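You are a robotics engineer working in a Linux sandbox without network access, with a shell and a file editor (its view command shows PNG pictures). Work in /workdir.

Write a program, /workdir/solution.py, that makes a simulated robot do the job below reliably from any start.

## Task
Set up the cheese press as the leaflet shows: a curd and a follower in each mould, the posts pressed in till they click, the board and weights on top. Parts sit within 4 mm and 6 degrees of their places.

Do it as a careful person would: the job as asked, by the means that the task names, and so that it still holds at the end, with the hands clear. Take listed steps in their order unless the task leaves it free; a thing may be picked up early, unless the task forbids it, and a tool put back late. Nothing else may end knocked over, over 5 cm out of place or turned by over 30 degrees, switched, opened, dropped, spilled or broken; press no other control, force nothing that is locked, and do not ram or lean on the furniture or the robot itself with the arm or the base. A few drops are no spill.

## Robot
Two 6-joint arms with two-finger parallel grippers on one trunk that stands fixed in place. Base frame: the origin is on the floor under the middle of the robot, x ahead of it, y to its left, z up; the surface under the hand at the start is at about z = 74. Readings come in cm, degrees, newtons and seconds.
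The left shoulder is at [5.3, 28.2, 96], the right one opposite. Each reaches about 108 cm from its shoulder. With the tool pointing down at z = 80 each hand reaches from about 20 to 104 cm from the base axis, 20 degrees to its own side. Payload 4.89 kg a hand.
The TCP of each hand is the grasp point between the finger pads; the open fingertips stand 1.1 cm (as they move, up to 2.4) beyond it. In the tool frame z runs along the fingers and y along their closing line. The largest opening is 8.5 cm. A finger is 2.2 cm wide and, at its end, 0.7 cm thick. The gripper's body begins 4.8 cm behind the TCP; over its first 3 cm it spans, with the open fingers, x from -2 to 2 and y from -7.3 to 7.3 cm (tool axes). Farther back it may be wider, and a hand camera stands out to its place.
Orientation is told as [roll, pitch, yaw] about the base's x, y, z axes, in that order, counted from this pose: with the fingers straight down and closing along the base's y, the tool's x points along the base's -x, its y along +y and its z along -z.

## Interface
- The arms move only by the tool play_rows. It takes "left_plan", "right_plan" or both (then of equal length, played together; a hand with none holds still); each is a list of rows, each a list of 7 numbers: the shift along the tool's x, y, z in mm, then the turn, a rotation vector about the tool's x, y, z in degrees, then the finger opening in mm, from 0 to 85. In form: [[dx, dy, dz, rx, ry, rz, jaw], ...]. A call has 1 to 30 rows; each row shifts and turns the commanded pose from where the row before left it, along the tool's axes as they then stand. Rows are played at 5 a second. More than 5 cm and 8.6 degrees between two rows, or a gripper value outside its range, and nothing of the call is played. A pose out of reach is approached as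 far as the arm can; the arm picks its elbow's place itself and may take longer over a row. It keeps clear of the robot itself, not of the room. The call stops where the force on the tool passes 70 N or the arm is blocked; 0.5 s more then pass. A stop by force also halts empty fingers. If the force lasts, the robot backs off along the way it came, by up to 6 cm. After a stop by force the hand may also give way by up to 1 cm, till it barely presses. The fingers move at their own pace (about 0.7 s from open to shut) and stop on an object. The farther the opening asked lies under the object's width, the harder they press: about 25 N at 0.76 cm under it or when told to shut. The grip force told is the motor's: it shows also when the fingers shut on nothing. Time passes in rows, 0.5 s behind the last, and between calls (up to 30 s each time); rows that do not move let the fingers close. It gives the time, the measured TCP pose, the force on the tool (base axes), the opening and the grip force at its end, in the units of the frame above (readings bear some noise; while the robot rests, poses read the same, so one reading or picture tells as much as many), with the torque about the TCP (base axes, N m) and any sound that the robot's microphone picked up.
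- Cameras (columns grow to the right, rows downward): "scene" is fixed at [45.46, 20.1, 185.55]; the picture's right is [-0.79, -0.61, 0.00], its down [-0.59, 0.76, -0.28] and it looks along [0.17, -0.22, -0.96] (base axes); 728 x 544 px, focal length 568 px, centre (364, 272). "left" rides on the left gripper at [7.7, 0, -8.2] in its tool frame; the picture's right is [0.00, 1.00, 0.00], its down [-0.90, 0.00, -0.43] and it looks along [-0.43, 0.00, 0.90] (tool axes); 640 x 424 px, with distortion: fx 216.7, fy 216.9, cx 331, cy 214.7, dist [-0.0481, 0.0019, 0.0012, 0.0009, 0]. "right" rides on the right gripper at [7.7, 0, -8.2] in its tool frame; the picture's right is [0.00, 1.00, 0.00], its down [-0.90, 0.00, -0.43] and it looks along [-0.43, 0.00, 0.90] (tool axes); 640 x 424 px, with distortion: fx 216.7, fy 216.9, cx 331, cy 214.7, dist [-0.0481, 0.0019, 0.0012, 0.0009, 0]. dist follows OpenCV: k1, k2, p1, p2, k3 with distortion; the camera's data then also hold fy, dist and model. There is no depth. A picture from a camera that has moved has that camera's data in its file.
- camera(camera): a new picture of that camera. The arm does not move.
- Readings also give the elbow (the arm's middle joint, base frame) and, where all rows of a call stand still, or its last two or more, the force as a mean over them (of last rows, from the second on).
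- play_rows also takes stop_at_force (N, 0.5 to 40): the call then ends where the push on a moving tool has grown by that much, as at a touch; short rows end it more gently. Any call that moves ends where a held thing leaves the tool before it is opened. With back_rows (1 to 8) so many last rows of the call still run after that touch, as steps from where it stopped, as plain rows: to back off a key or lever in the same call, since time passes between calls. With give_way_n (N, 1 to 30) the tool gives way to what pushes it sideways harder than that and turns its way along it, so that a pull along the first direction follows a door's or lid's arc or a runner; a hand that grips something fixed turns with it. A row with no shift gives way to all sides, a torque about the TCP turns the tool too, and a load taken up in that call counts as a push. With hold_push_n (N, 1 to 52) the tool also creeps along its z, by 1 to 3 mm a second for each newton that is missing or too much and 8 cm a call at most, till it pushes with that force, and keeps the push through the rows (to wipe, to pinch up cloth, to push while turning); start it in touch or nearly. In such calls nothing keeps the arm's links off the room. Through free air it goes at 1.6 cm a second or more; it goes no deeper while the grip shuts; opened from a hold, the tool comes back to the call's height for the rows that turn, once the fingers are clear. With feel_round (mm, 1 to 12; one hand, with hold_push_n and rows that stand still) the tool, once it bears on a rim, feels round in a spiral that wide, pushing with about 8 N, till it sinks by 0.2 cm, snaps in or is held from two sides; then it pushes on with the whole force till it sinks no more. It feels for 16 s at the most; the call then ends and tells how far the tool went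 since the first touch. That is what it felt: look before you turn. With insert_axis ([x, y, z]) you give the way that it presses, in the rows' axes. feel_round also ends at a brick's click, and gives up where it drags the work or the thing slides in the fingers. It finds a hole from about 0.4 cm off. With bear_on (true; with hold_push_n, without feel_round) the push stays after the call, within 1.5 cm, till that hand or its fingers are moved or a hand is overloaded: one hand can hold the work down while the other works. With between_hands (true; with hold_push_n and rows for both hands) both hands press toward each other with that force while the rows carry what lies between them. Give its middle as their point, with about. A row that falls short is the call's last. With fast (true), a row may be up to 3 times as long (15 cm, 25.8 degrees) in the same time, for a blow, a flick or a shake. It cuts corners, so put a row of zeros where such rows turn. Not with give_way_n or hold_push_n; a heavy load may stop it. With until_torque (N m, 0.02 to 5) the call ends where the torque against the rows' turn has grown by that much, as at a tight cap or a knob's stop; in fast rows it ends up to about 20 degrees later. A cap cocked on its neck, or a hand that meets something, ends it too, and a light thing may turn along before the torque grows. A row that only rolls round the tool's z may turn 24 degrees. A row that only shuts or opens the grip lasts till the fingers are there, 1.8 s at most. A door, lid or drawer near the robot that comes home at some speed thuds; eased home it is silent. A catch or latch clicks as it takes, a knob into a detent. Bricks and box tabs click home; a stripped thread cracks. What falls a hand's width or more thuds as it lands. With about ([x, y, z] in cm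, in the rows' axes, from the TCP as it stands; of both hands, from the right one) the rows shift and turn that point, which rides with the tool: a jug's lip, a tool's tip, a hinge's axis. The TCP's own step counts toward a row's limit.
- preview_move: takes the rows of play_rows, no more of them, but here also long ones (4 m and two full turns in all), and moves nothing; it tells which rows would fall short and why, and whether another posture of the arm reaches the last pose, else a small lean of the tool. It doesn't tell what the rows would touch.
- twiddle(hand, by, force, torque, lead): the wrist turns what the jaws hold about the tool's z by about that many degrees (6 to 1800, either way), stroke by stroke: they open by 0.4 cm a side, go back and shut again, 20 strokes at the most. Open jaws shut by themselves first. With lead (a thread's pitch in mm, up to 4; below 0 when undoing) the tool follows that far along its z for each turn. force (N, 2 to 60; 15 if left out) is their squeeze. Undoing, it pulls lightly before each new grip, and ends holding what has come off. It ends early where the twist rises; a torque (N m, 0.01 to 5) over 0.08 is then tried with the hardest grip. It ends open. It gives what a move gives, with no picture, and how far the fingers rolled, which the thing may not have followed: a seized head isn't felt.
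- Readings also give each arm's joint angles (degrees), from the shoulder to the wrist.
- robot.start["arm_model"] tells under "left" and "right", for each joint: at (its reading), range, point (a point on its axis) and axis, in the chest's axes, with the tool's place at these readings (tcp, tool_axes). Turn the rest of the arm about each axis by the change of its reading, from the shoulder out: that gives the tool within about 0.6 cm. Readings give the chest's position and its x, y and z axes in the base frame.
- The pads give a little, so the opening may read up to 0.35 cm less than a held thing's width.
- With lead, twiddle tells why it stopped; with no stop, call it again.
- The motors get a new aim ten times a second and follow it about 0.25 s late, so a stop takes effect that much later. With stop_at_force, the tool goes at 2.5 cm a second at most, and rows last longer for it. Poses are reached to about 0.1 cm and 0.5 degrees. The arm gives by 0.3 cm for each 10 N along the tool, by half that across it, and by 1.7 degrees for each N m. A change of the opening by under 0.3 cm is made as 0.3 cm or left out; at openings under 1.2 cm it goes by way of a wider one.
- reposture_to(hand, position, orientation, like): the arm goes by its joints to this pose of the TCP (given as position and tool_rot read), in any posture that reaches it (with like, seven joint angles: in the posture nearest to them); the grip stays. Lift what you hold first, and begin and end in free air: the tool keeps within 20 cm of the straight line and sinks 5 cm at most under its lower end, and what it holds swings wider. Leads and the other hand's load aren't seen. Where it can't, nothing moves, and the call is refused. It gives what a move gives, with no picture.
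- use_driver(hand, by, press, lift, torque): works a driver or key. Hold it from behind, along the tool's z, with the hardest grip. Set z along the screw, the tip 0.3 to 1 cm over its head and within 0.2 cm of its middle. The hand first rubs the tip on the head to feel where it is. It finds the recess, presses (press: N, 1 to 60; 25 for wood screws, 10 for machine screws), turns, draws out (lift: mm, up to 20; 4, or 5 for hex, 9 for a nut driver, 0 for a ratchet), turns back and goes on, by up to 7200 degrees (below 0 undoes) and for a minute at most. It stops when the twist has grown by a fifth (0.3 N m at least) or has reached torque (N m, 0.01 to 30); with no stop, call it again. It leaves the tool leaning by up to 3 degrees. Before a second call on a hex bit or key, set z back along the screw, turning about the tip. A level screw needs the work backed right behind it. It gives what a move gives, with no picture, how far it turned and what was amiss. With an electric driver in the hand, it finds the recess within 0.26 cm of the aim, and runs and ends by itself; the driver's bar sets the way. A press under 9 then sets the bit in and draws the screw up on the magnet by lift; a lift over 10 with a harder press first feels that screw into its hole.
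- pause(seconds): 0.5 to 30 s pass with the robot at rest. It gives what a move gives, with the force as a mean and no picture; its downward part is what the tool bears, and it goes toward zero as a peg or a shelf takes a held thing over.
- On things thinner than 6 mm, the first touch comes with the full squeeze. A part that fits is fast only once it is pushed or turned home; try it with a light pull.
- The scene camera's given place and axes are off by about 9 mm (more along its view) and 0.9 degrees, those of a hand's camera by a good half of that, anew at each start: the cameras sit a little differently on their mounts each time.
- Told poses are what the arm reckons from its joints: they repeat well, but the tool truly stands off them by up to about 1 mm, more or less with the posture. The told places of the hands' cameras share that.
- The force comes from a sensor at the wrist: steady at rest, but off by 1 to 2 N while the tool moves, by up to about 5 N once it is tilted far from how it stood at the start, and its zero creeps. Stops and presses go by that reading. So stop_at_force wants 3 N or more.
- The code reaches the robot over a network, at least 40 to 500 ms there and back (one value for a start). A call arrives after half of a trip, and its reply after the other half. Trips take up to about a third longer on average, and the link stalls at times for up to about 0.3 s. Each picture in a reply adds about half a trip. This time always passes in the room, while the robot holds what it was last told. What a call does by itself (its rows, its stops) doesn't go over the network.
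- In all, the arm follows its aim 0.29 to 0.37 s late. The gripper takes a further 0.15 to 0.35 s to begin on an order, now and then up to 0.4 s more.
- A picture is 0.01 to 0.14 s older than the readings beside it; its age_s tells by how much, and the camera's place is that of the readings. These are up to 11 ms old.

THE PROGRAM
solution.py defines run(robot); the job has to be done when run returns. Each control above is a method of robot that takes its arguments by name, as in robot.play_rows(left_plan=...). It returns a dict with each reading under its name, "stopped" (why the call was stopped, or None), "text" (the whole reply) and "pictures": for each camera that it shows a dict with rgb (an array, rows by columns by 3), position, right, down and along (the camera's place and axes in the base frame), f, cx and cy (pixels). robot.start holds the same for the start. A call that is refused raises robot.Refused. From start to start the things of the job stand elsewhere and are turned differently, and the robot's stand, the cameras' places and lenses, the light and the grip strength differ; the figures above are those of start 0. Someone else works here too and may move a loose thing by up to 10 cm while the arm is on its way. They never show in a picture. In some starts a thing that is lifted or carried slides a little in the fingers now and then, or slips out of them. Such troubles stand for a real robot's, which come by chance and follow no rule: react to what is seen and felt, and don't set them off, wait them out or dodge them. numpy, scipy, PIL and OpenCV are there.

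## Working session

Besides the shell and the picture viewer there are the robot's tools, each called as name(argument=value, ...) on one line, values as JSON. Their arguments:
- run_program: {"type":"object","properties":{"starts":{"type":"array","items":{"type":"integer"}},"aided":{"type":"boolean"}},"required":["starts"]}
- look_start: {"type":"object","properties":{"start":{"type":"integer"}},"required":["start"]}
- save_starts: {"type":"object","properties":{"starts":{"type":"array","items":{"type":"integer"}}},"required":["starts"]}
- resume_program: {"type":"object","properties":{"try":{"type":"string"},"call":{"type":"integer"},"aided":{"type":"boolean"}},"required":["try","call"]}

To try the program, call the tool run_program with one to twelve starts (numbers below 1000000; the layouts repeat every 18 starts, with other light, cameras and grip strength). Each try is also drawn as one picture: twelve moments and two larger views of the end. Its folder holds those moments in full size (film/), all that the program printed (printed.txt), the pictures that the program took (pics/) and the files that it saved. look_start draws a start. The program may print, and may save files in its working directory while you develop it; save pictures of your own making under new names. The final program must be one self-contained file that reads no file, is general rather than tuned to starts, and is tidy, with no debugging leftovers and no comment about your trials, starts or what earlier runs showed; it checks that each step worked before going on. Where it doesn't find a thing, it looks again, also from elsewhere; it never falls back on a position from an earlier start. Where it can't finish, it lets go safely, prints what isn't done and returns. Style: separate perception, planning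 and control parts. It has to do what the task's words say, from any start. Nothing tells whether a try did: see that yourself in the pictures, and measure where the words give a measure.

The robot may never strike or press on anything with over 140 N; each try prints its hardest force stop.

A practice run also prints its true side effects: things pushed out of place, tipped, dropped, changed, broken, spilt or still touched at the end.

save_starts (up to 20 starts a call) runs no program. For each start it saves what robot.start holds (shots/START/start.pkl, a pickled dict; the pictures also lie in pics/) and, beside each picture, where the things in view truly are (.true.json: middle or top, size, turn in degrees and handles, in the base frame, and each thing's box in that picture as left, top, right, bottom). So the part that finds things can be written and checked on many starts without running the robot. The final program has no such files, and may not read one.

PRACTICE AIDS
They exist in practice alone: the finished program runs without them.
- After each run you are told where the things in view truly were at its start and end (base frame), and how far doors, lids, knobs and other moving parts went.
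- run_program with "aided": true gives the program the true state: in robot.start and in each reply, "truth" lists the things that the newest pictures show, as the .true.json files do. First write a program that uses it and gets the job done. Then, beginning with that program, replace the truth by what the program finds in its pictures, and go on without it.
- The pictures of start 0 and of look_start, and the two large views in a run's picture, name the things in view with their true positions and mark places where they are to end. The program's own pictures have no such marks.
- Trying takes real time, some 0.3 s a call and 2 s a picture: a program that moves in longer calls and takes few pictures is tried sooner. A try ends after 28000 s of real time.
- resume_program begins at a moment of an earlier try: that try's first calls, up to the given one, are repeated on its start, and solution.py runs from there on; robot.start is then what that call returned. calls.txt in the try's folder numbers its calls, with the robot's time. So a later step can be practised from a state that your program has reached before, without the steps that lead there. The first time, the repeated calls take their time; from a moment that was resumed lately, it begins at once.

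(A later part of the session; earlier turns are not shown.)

View /workdir/pics/a.png

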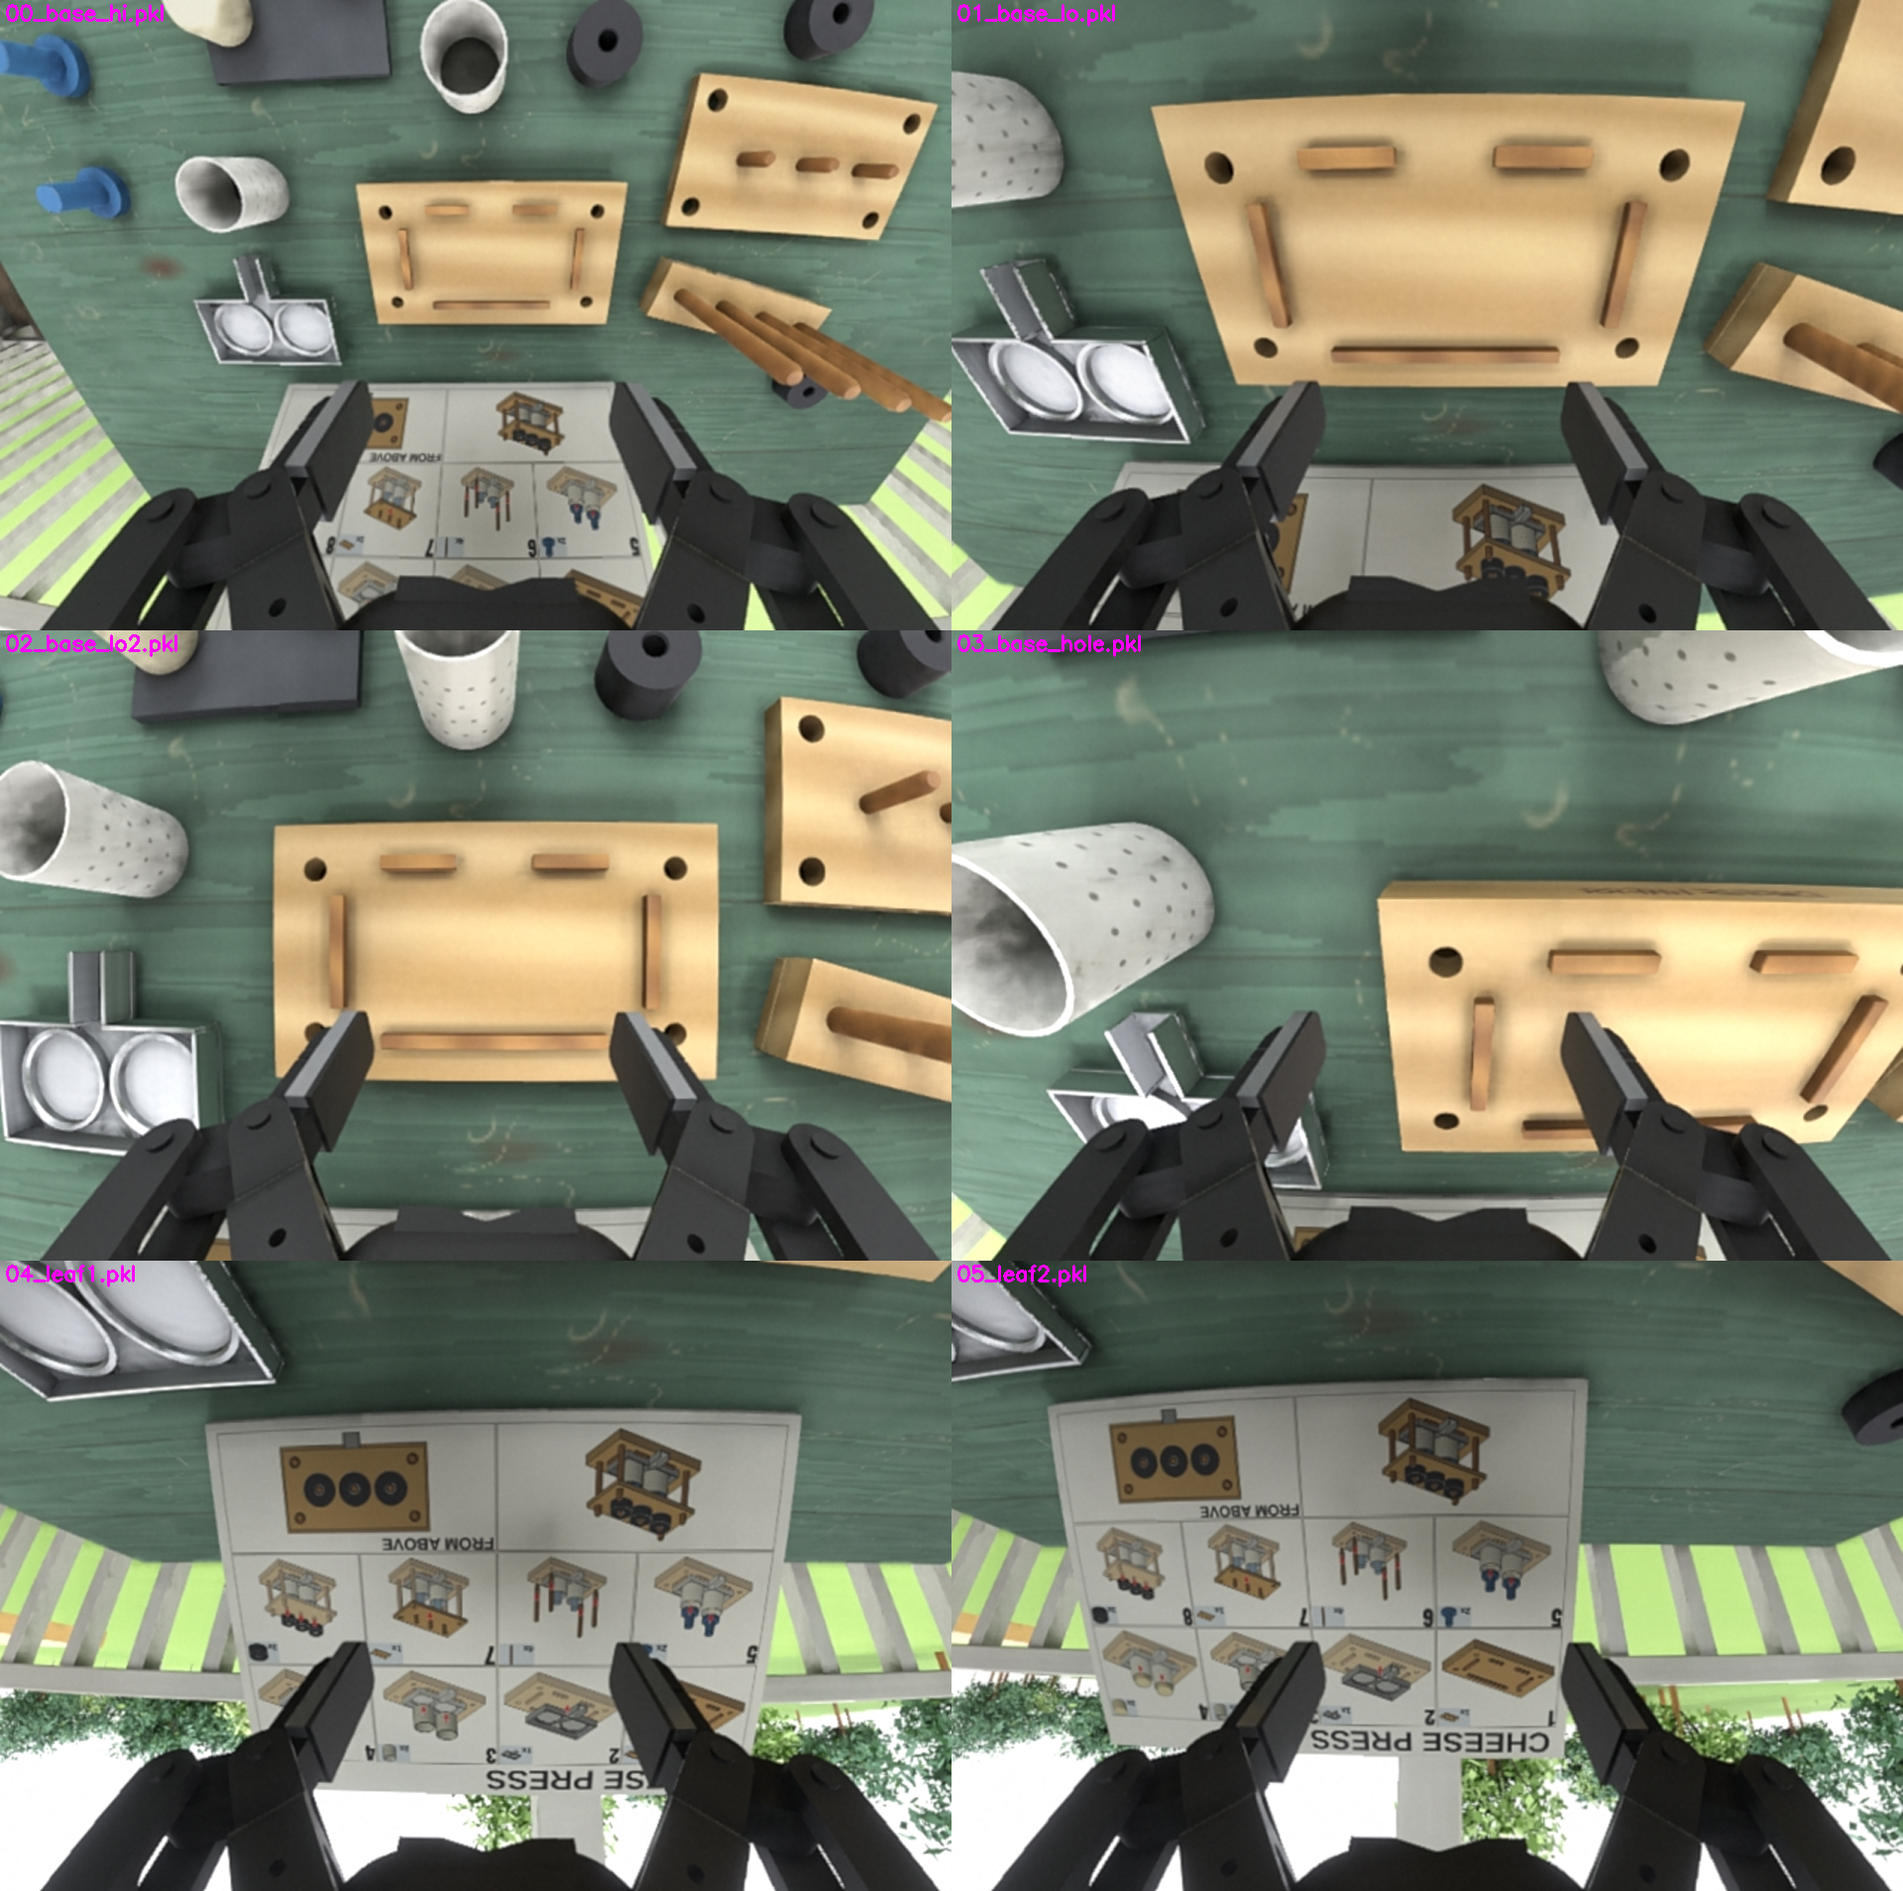

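View /workdir/pics/b.png

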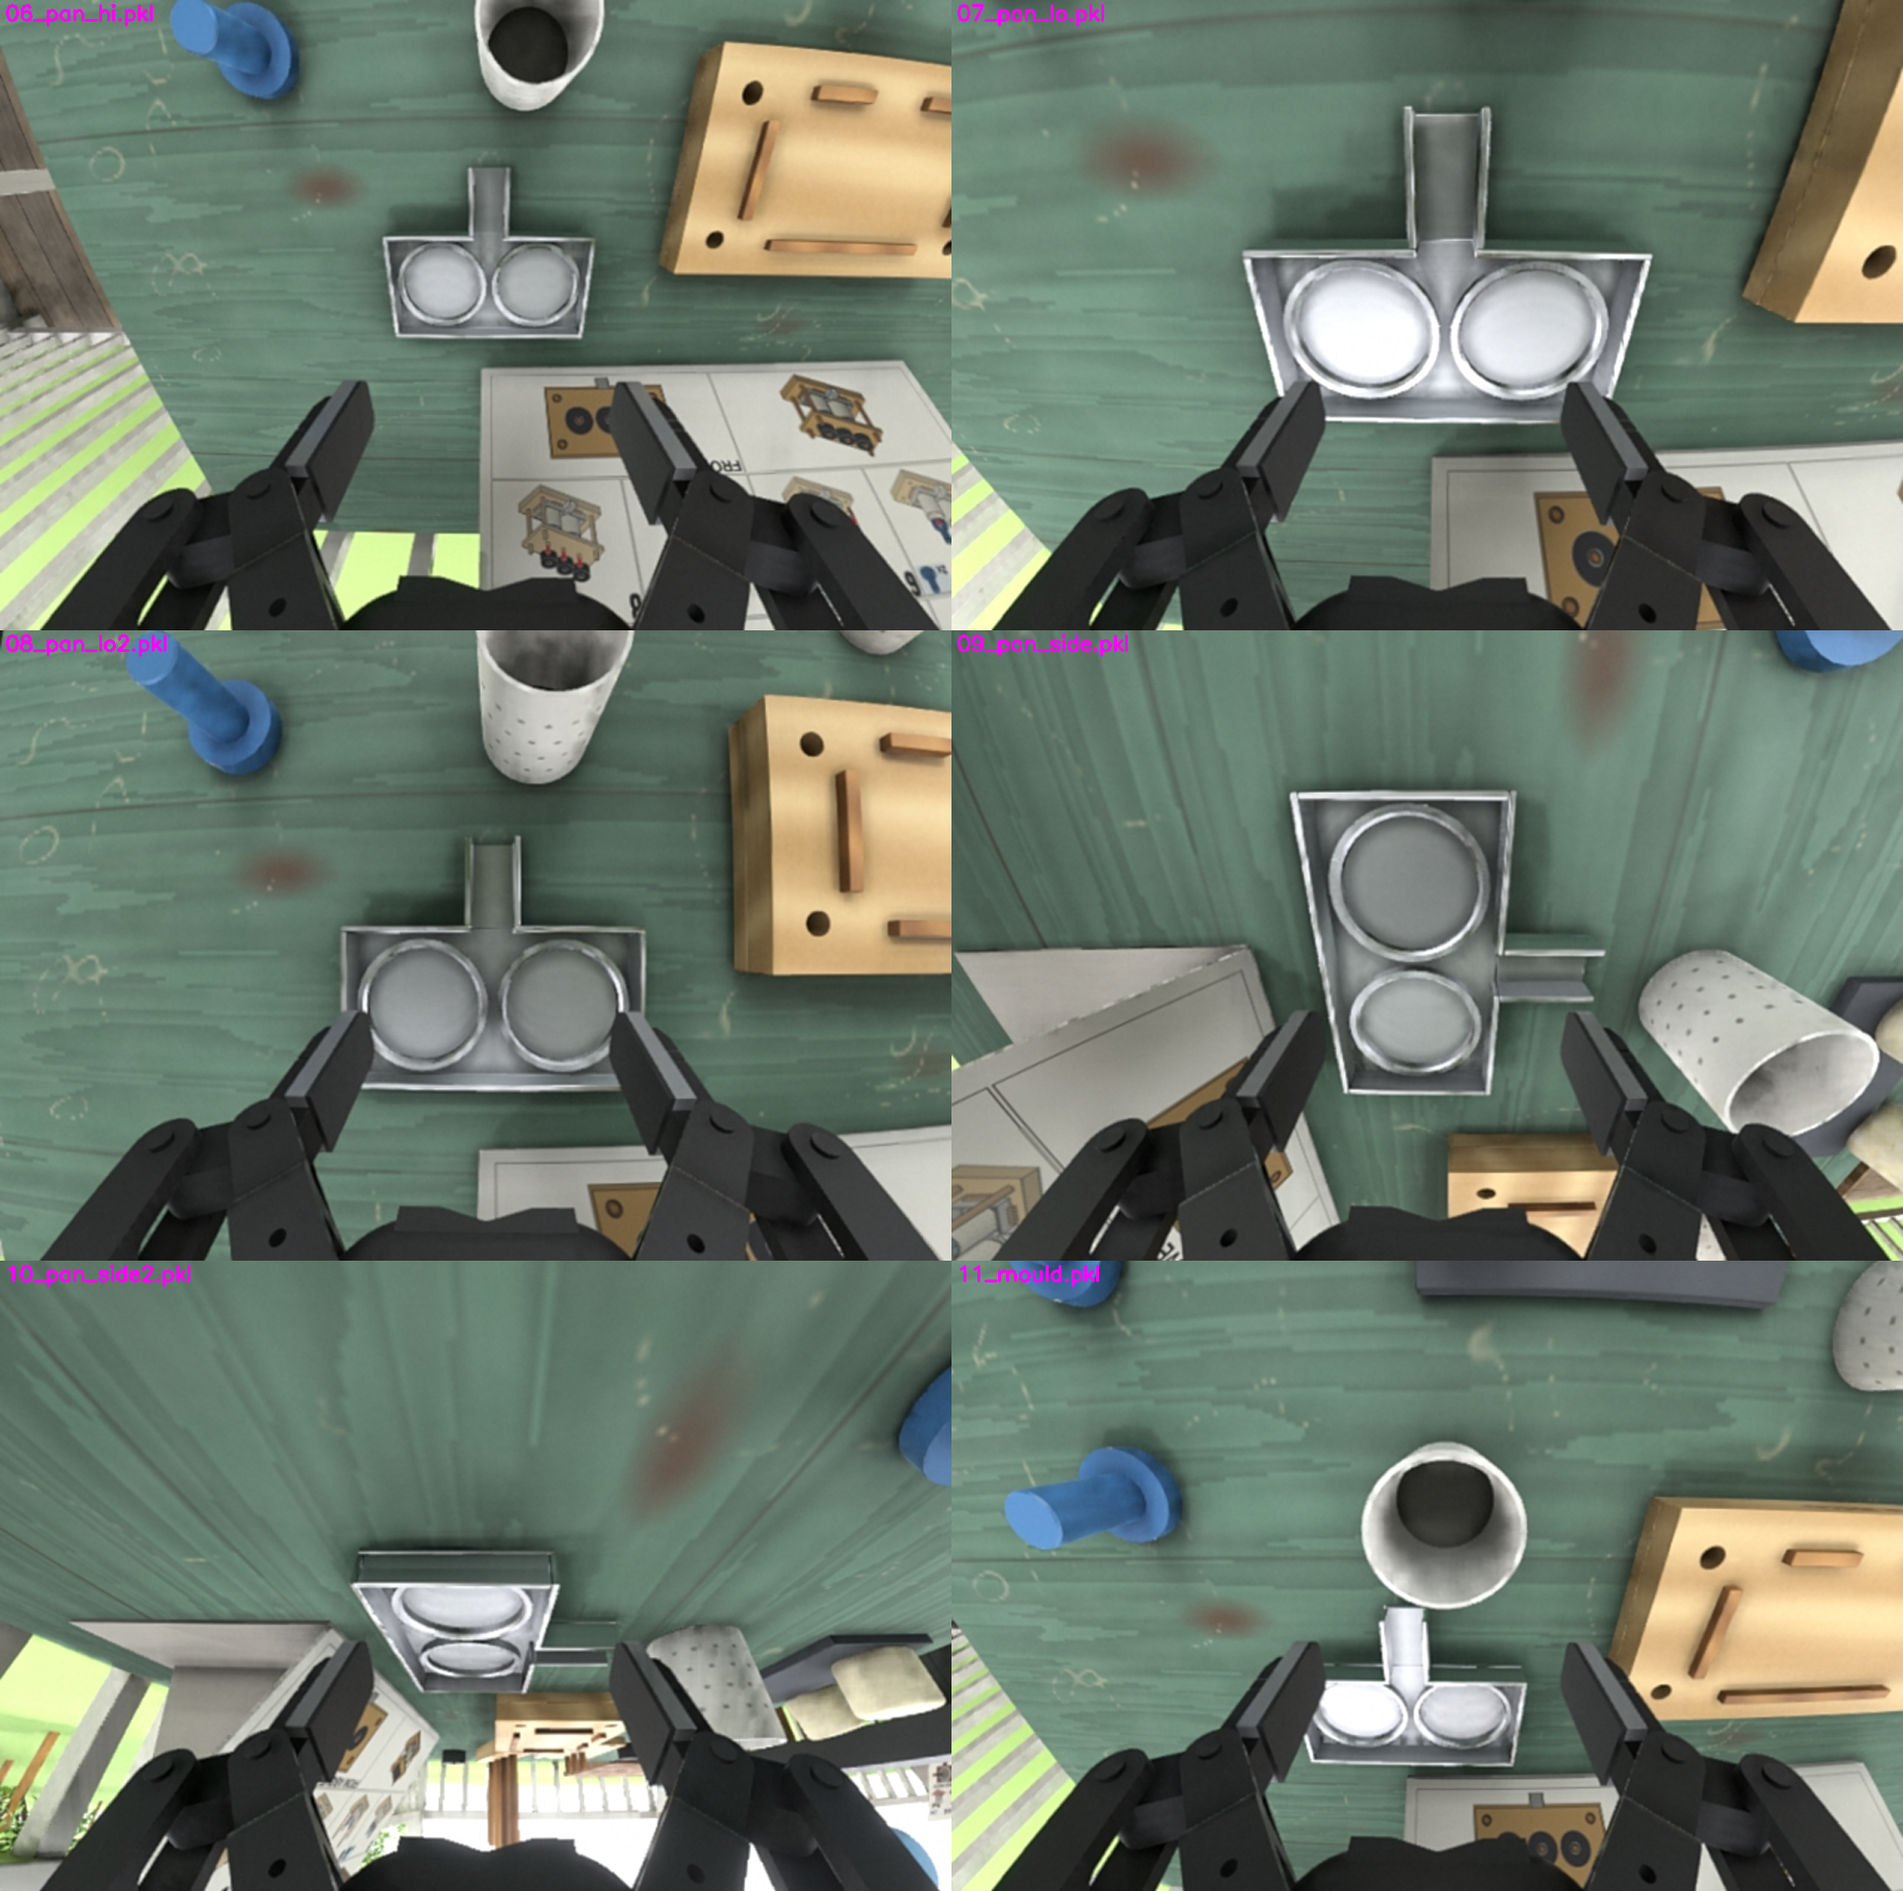

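View /workdir/pics/c.png

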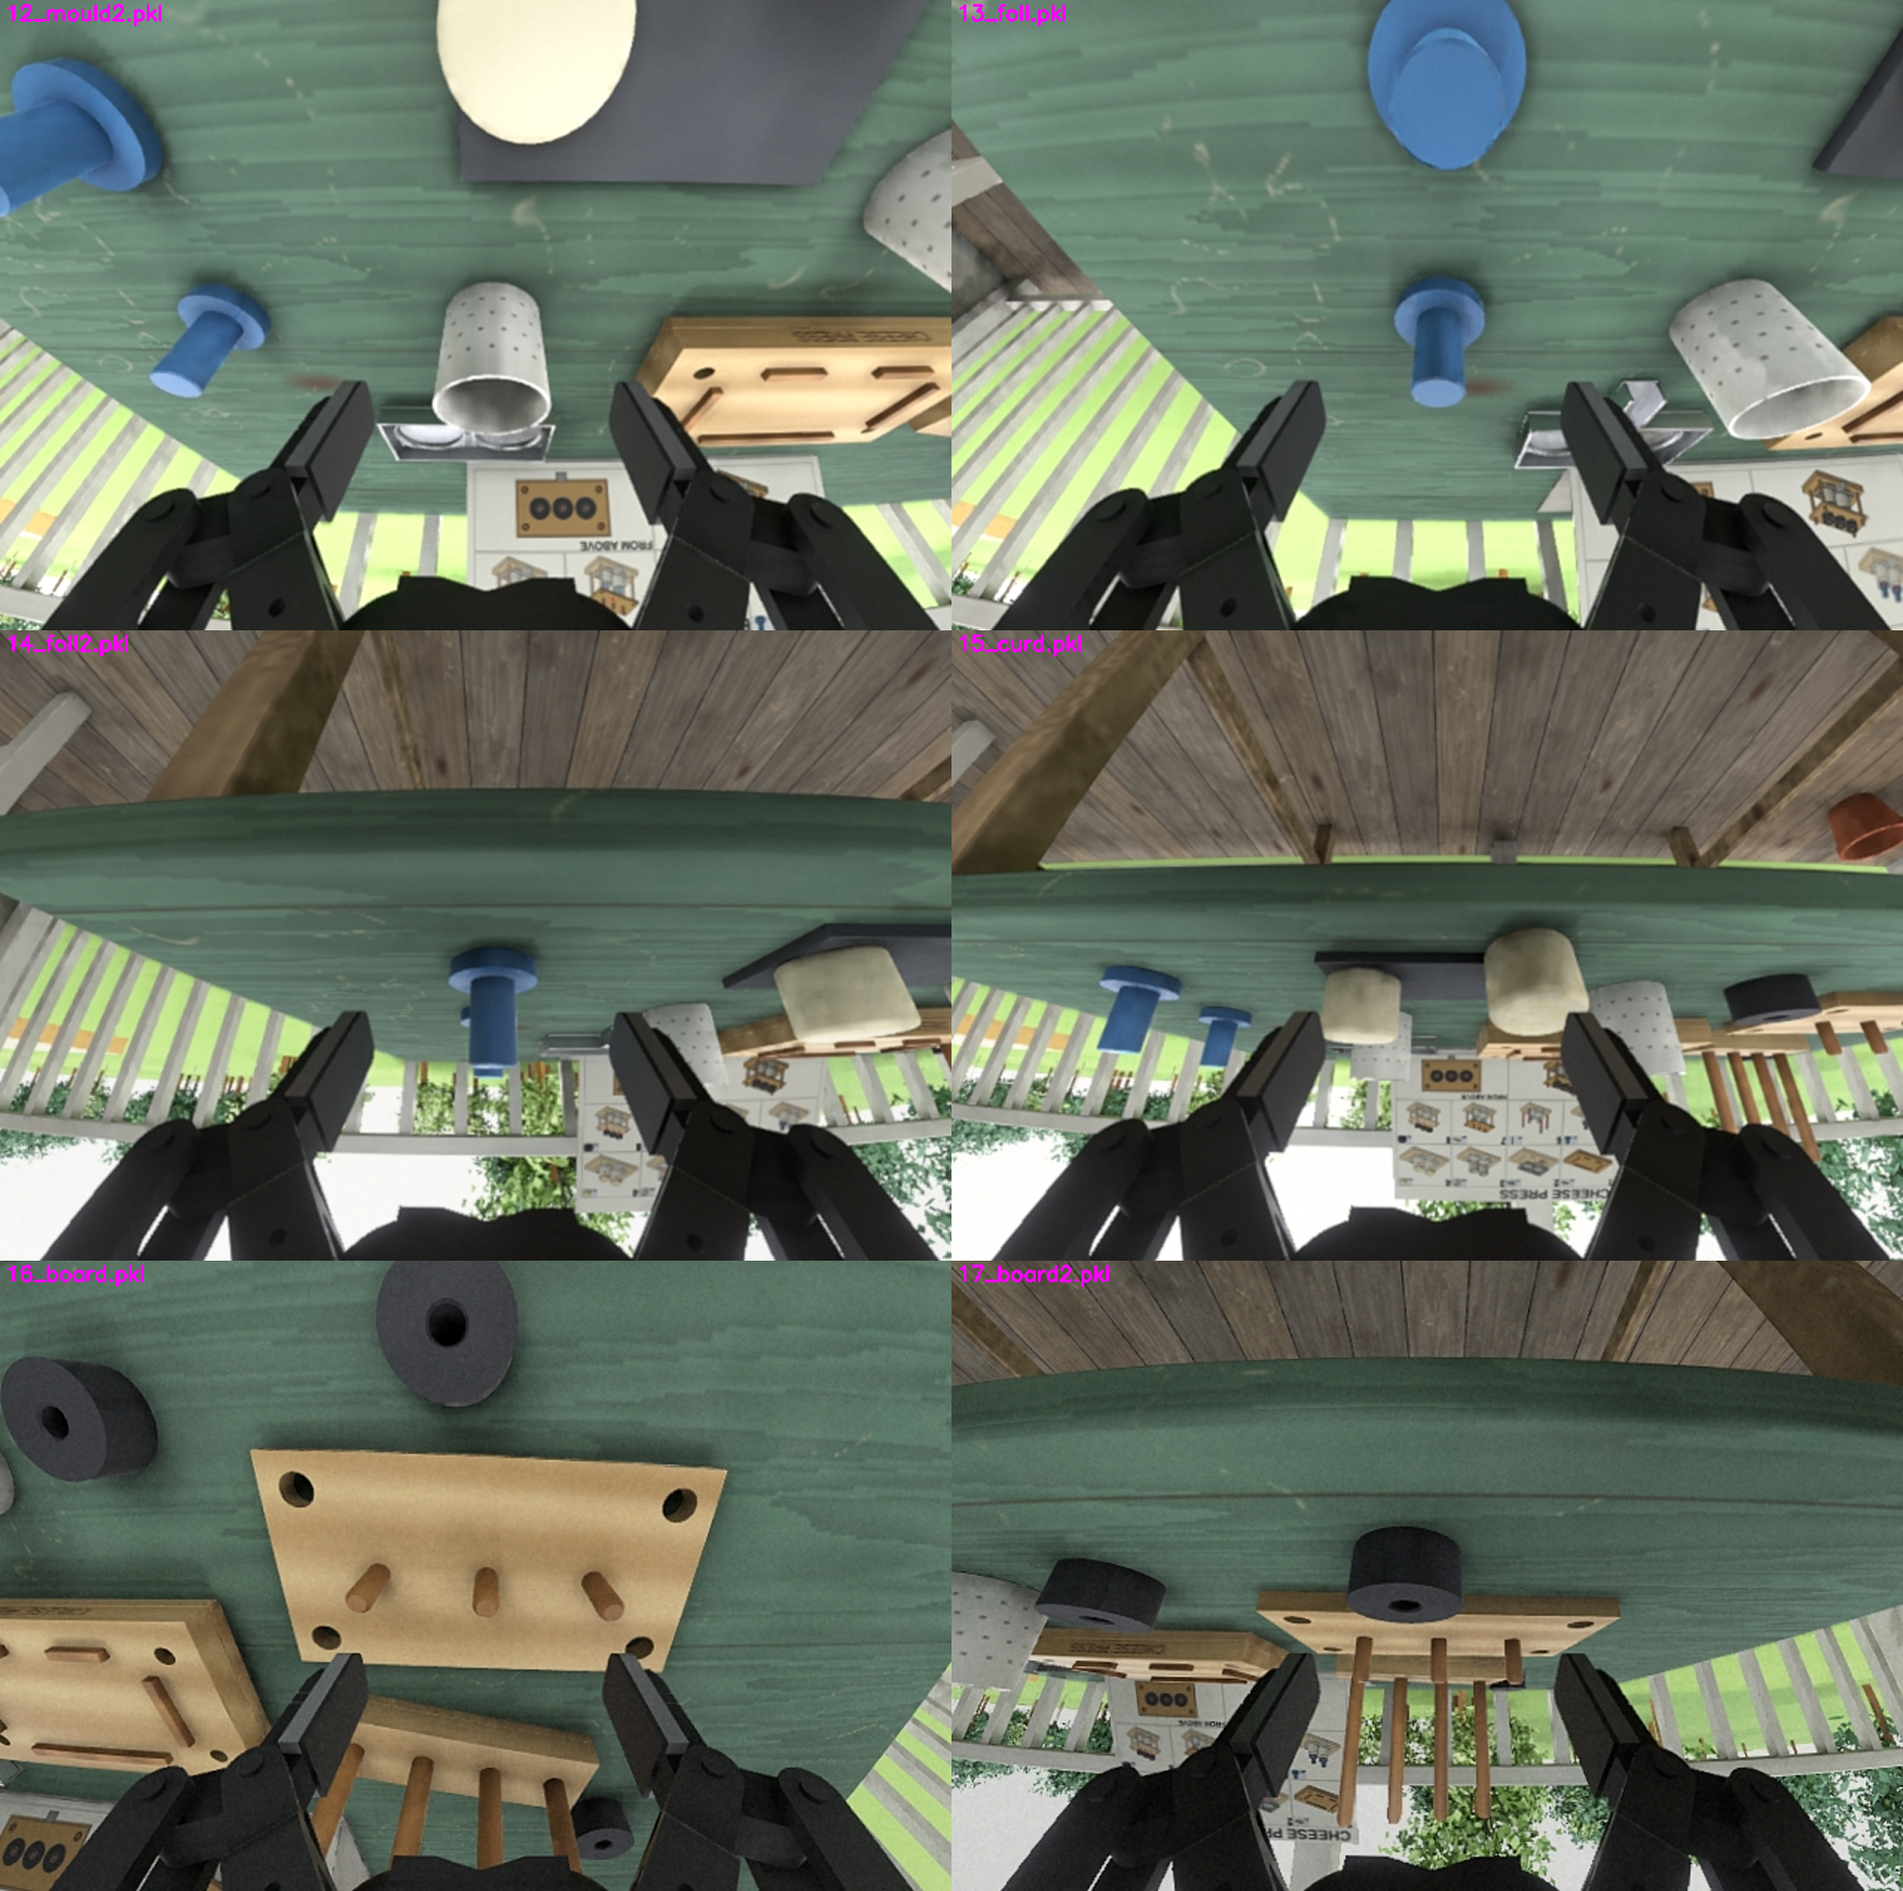

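View /workdir/pics/d.png

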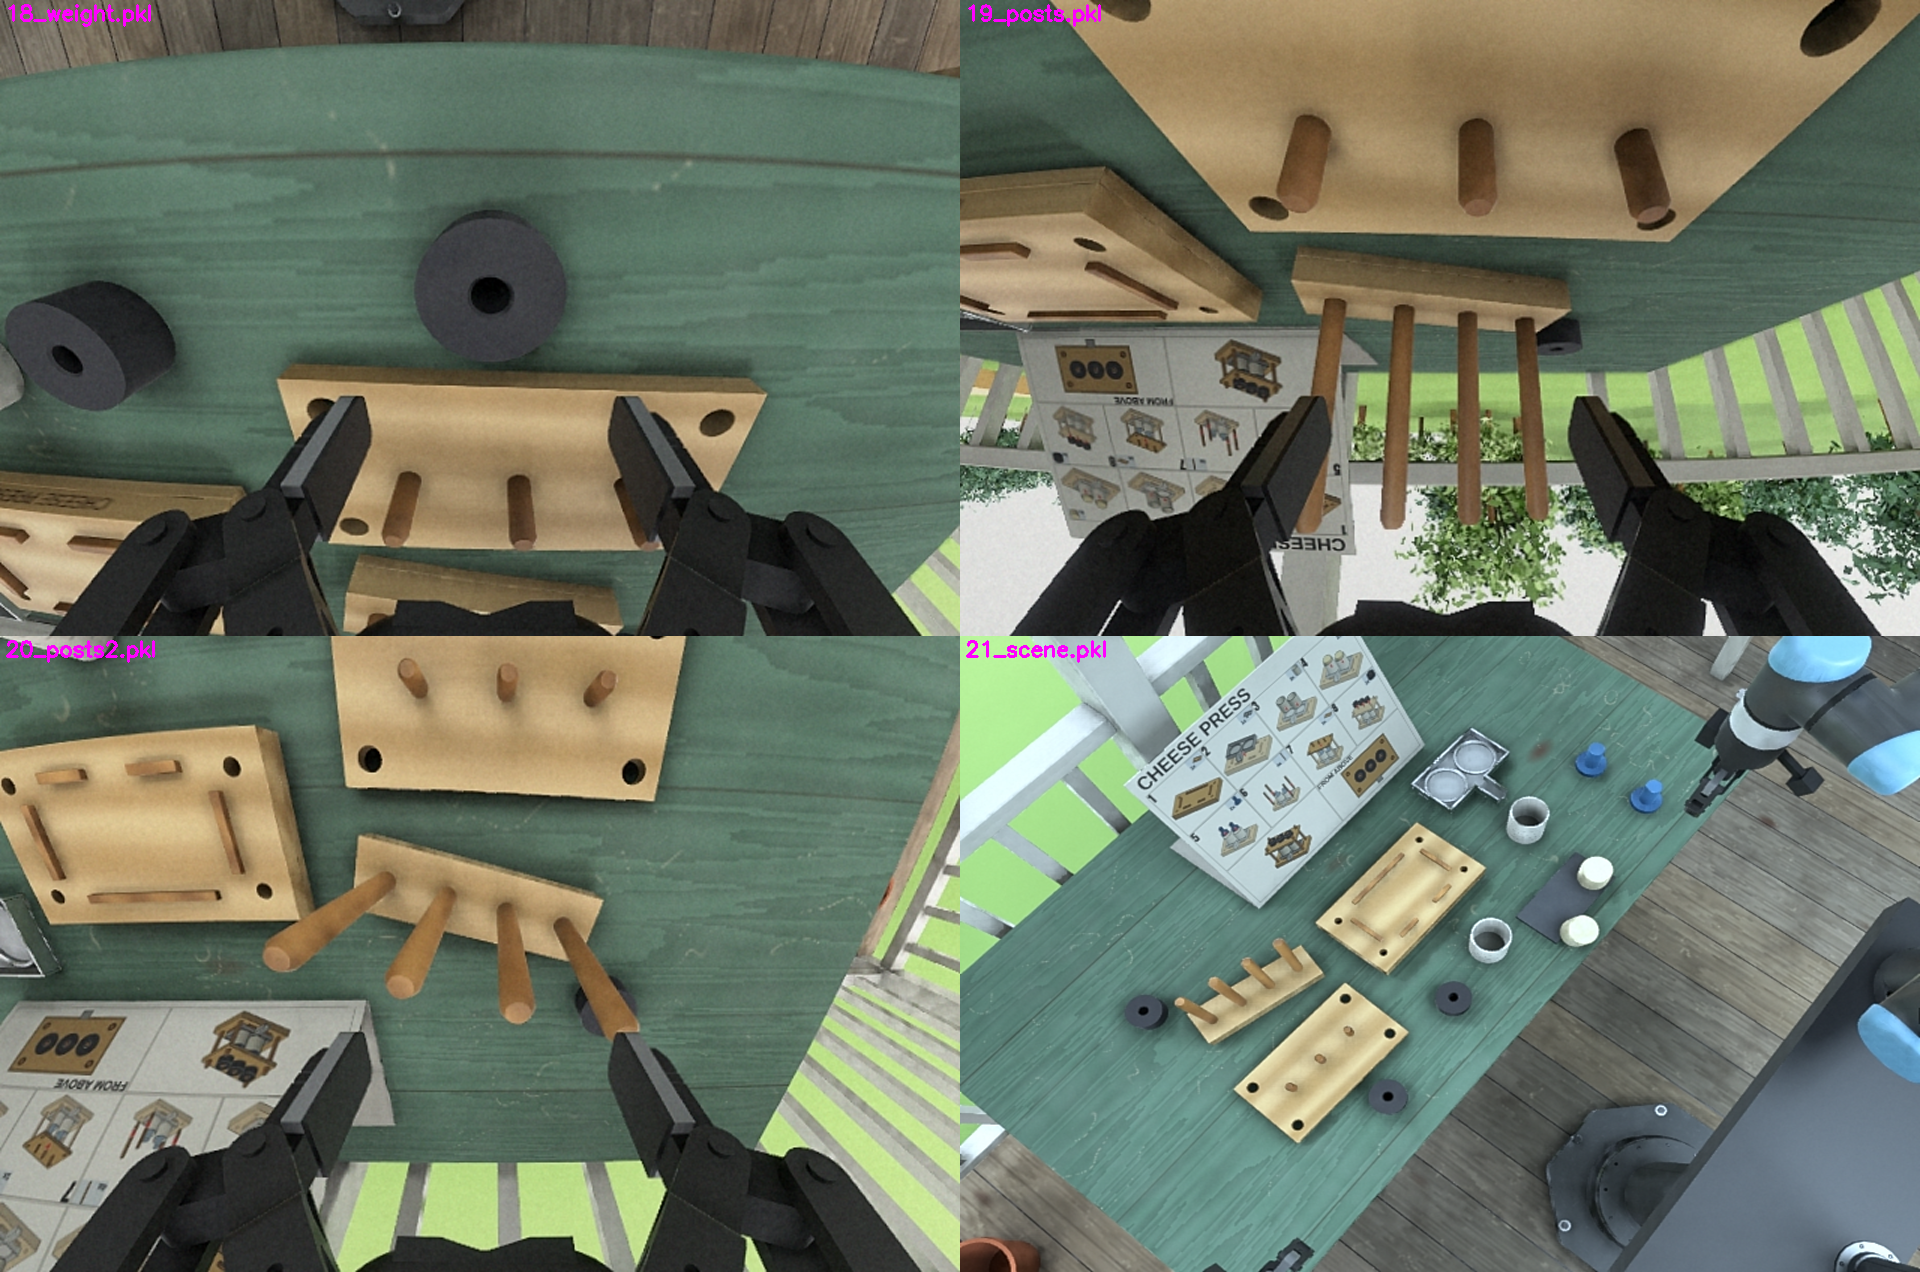

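View /workdir/runs/002_start0/film.png

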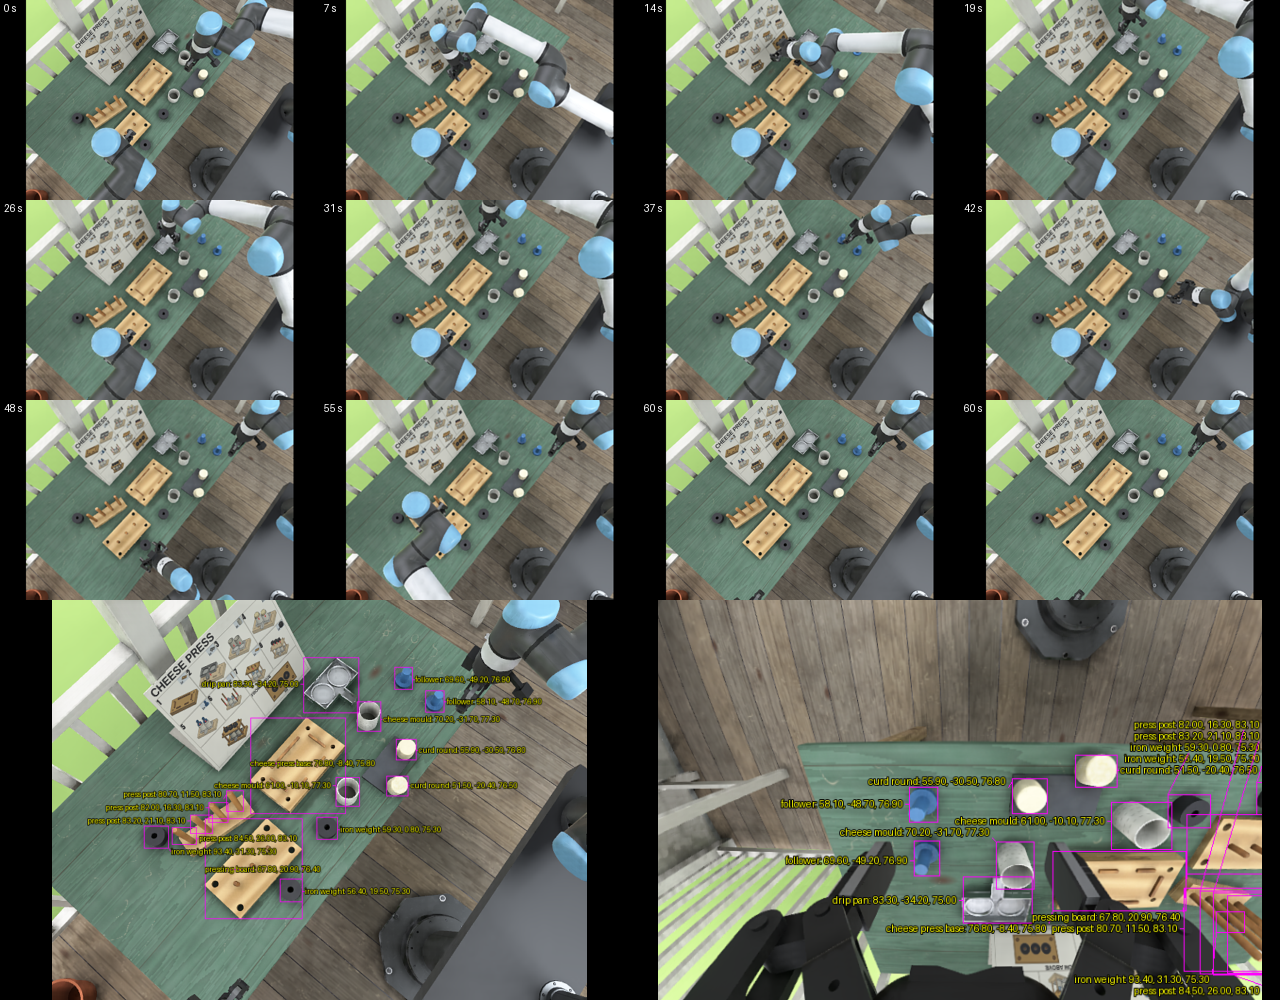

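```bash
cd /workdir; head -c 3000 runs/002_start0/printed.txt; ls runs; ls -la runs/001* | head -20
```

```text
[{'name': 'cheese press base', 'centre': [76.8, -8.4, 75.8], 'size': [24.4, 14.0, 3.6], 'yaw': -90.0, 'tilt': 0, 'foot_top_z': [74.0, 77.6]}, {'name': 'drip pan', 'centre': [83.3, -34.2, 75.0], 'size': [15.6, 13.0, 2.0], 'yaw': -90.0, 'tilt': 0, 'foot_top_z': [74.0, 76.0]}, {'name': 'cheese mould', 'centre': [70.2, -31.7, 77.3], 'size': [6.0, 6.0, 6.6], 'yaw': -96.0, 'tilt': 0, 'foot_top_z': [74.0, 80.6]}, {'name': 'curd round', 'centre': [51.5, -20.4, 76.5], 'size': [4.9, 4.9, 4.0], 'yaw': 83.0, 'tilt': 15, 'foot_top_z': [73.9, 79.1]}, {'name': 'follower', 'centre': [69.6, -49.2, 76.9], 'size': [5.1, 5.1, 5.8], 'yaw': 67.0, 'tilt': 0, 'foot_top_z': [74.0, 79.8]}, {'name': 'cheese mould', 'centre': [61.0, -10.1, 77.3], 'size': [6.0, 6.0, 6.6], 'yaw': 119.0, 'tilt': 0, 'foot_top_z': [74.0, 80.6]}, {'name': 'curd round', 'centre': [55.9, -30.5, 76.8], 'size': [4.9, 4.9, 4.0], 'yaw': 94.0, 'tilt': 0, 'foot_top_z': [74.8, 78.8]}, {'name': 'follower', 'centre': [58.1, -48.7, 76.9], 'size': [5.1, 5.1, 5.8], 'yaw': -172.0, 'tilt': 0, 'foot_top_z': [74.0, 79.8]}, {'name': 'pressing board', 'centre': [67.8, 20.9, 76.4], 'size': [23.6, 12.8, 4.8], 'yaw': -92.0, 'tilt': 0, 'foot_top_z': [74.0, 78.8]}, {'name': 'iron weight', 'centre': [56.4, 19.5, 75.3], 'size': [5.5, 5.5, 2.7], 'yaw': 91.0, 'tilt': 0, 'foot_top_z': [74.0, 76.7]}, {'name': 'iron weight', 'centre': [93.4, 31.3, 75.3], 'size': [5.5, 5.5, 2.7], 'yaw': -106.0, 'tilt': 0, 'foot_top_z': [74.0, 76.7]}, {'name': 'iron weight', 'centre': [59.3, 0.8, 75.3], 'size': [5.5, 5.5, 2.7], 'yaw': -82.0, 'tilt': 0, 'foot_top_z': [74.0, 76.7]}, {'name': 'press post', 'centre': [84.5, 26.0, 83.1], 'size': [1.6, 1.6, 16.1], 'yaw':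 -105.0, 'tilt': 0, 'foot_top_z': [75.1, 91.2]}, {'name': 'press post', 'centre': [83.2, 21.1, 83.1], 'size': [1.6, 1.6, 16.1], 'yaw': -105.0, 'tilt': 0, 'foot_top_z': [75.1, 91.2]}, {'name': 'press post', 'centre': [82.0, 16.3, 83.1], 'size': [1.6, 1.6, 16.1], 'yaw': -105.0, 'tilt': 0, 'foot_top_z': [75.1, 91.2]}, {'name': 'press post', 'centre': [80.7, 11.5, 83.1], 'size': [1.6, 1.6, 16.1], 'yaw': -105.0, 'tilt': 0, 'foot_top_z': [75.1, 91.2]}]
right go [ 76  -8 100] [0, 0, 0] -> [76.03 -8.06 99.98] [0.0, 0.0, 0.0] [ 0.   0.  -0.4] 8.53 [15.9, 40.6, 0.0, 55.4, 96.0, 90.0, 15.9] 2.6 []
t: 2.6
left_position: [60.6, 25.96, 100.85]
left_tool_rot: [0.0, 0.0, 0.0]
left_contact_force: [0.5, 0.4, -0.4]
left_ft_torque: [-0.06, 0.07, -0.01]
left_gripper_width: 8.53
left_grasp_force: 0.0
left_joint angles: [2.7, 11.1, 0.0, 97.7, 108.8, 90.0, 2.7]
left_elbow: [14.2, 40.91, 137.71]
right_position: [76.03, -8.06, 99.98]
right_tool_rot: [0.0, 0.0, 0.0]
right_contact_force: [0.0, 0.0, -0.4]
right_ft_torque: [0.01, -0.01, -0.01]
right_gripper_width: 8.53
right_grasp_force: 0.2
right_joint angles: [15.9, 40.6, 0.0, 55.4, 96.0, 90.0, 15.9]
right_elbow: [32.39, -33.69, 128.31]
right joints allow a turn about the tool's z of: [160.0, -190.0]
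chest position: [0.0, -0.01, 96.0]
chest axes: [[1.0, 0.0, 0.0],002_start0
ls: cannot access 'runs/001*': No such file or directory
```

```bash
cd /workdir; cat > dev/ba.py <<'E'
import pickle,glob,sys,numpy as np,cv2
from scipy.spatial.transform import Rotation as Rot
from scipy.optimize import least_squares
class View:
    def __init__(s,pic,corr=np.zeros(6)):
        s.rgb=pic['rgb']; s.p0=np.array(pic['position'],float); R=np.array([pic['right'],pic['down'],pic['along']],float).T
        u,_,v=np.linalg.svd(R); s.R0=u@v
        s.K=np.array([[pic['f'],0,pic['cx']],[0,pic.get('fy',pic['f']),pic['cy']],[0,0,1.]]); s.K0=s.K.copy(); s.d=np.array(pic.get('dist',np.zeros(5)),float); s.d0=s.d.copy(); s.set(corr)
    def set(s,c):
        s.p=s.p0+s.R0@c[:3]; s.R=s.R0@Rot.from_rotvec(np.radians(c[3:6])).as_matrix()
        if len(c)>6:
            s.K=s.K0.copy(); s.K[0,0]+=c[6]; s.K[1,1]+=c[6]; s.K[0,2]+=c[7]; s.K[1,2]+=c[8]; s.d=s.d0.copy(); s.d[0]+=c[9]*.01
    def proj(s,P):
        Q=(np.asarray(P,float).reshape(-1,3)-s.p)@s.R
        x=Q[:,0]/Q[:,2];y=Q[:,1]/Q[:,2];r=x*x+y*y;k1,k2,p1,p2,k3=s.d
        g=1+k1*r+k2*r*r+k3*r**3
        return np.c_[(x*g+2*p1*x*y+p2*(r+2*x*x))*s.K[0,0]+s.K[0,2],(y*g+p1*(r+2*y*y)+2*p2*x*y)*s.K[1,1]+s.K[1,2]]
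    def rays(s,uv):
        n=cv2.undistortPointsIter(np.asarray(uv,float).reshape(-1,1,2),s.K,s.d,None,None,(3,30,1e-8)).reshape(-1,2)
        d=np.c_[n,np.ones(len(n))]@s.R.T; return d/np.linalg.norm(d,axis=1)[:,None]
    def rect(s,c,half,z,res):
        xs=np.arange(-half[0],half[0],res)+c[0]; ys=np.arange(-half[1],half[1],res)+c[1]
        X,Y=np.meshgrid(xs,ys,indexing='ij'); uv=s.proj(np.c_[X.ravel(),Y.ravel(),np.full(X.size,z)]).astype('f4').reshape(*X.shape,2)
        return cv2.remap(s.rgb,uv[...,0],uv[...,1],cv2.INTER_CUBIC)
def tri(vs,uvs):
    A=np.zeros((3,3));b=np.zeros(3)
    for v,uv in zip(vs,uvs):
        d=v.rays(uv)[0];M=np.eye(3)-np.outer(d,d);A+=M;b+=M@v.p
    return np.linalg.solve(A,b)
def calib(V,n=6):
    sift=cv2.SIFT_create(contrastThreshold=.015,enable_precise_upscale=True);F=[]
    for v in V:
        m=np.full(v.rgb.shape[:2],255,'u1'); m[250:,:255]=0;m[250:,400:]=0;m[380:]=0
        k,d=sift.detectAndCompute(cv2.cvtColor(v.rgb,cv2.COLOR_RGB2GRAY),m);F.append((np.array([x.pt for x in k]),d))
    M=[]
    def res(a,b,ua,ub):
        da=a.rays(ua);db=b.rays(ub);t=b.p-a.p
        na=np.cross(t,da);nb=np.cross(t,db)
        return 217*np.sum(na*db,1)/np.sqrt((na**2).sum(1)+(nb**2).sum(1))
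    for i in range(len(V)):
        for j in range(i):
            mm=[a for a,b in cv2.BFMatcher().knnMatch(F[i][1],F[j][1],k=2) if a.distance<.75*b.distance]
            if len(mm)<8: continue
            ua=F[i][0][[m.queryIdx for m in mm]];ub=F[j][0][[m.trainIdx for m in mm]]
            ok=abs(res(V[i],V[j],ua,ub))<10
            if ok.sum()>8:M.append((i,j,ua[ok],ub[ok]))
    def f(c):
        for v in V:v.set(c)
        return np.concatenate([res(V[i],V[j],a,b) for i,j,a,b in M])
    c=np.zeros(n)
    for sc in (3,1,.3):
        r=least_squares(f,c,loss='cauchy',f_scale=sc);c=r.x
    print(len(r.fun),np.median(abs(r.fun)),np.round(c,3),'sd',np.round(np.sqrt(np.diag(np.linalg.inv(r.jac.T@r.jac)))*.3,3));f(c);return c
if __name__=='__main__':
    fs=sorted(glob.glob('runs/002_start0/*.pkl'));V=[View(pickle.load(open(f,'rb'))['pic']) for f in fs]
    calib(V[:16],10);calib(V[16:21],10)
    V=[View(pickle.load(open(f,'rb'))['pic']) for f in fs]
    calib(V[:16]);calib(V[16:21])
E
python3 dev/ba.py
```

```text
2197 0.2155235056777239 [ 0.149  0.121  0.378  0.03  -0.655 -0.003 -0.203 -0.789 -0.183  0.009] sd [0.011 0.013 0.017 0.039 0.029 0.01  0.163 0.147 0.177 0.024]
26 0.06367196504375196 [  -94.487    -3.76   -124.381     7.749   -13.187   -25.804   200.421
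 -1144.356   852.796     3.5  ] sd [1.0291833e+04 6.2129158e+04 1.1544598e+04 2.5207500e+02 4.2119000e+02
 1.2505700e+02 4.7698700e+02 1.5750070e+03 3.4462640e+03 1.8064000e+01]
2197 0.22583165079717046 [ 0.167  0.133  0.362  0.029 -0.561  0.003] sd [0.01  0.011 0.006 0.017 0.017 0.009]
26 0.9814414291300861 [-2.59441454e+05  5.01414477e+07  6.97254721e+06 -7.79590000e+01
  4.69820000e+01 -1.68500000e+00] sd [2.49395228e+09 8.17400923e+10 1.20914242e+10 8.64965000e+02
 6.40718000e+02 9.82563000e+02]
```

```bash
cd /workdir; cat > dev/geo.py <<'E'
import sys; sys.path.insert(0,'dev')
from ba import *
from PIL import Image
fs=sorted(glob.glob('runs/002_start0/*.pkl'));V=[View(pickle.load(open(f,'rb'))['pic'],np.array([0.167,0.133,0.362,0.029,-0.561,0.003])) for f in fs]
def grid(im,half,res):
    im=im.copy()
    for a in range(-int(half[0]),int(half[0])+1):
        for b in range(-int(half[1]),int(half[1])+1):
            cv2.circle(im,(int(round((b+half[1])/res)),int(round((a+half[0])/res))),2 if a%5 or b%5 else 4,(255,0,0),-1)
    return im
if __name__=='__main__':
    h=(8,13);res=.026
    a=[grid(V[i].rect((76.8,-8.4),h,z,res),h,res) for i,z in((1,77.0),(2,77.0),(3,77.0),(1,77.6))]
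    h=(8,13);b=[grid(V[i].rect((85.8,-34.2),h,z,res),h,res) for i,z in((7,76.0),(9,76))]
    a+=b
    Image.fromarray(np.vstack([np.hstack(a[i:i+2]) for i in range(0,6,2)])).save('pics/a.png')
E
python3 dev/geo.py
```

```text
(no output)
```

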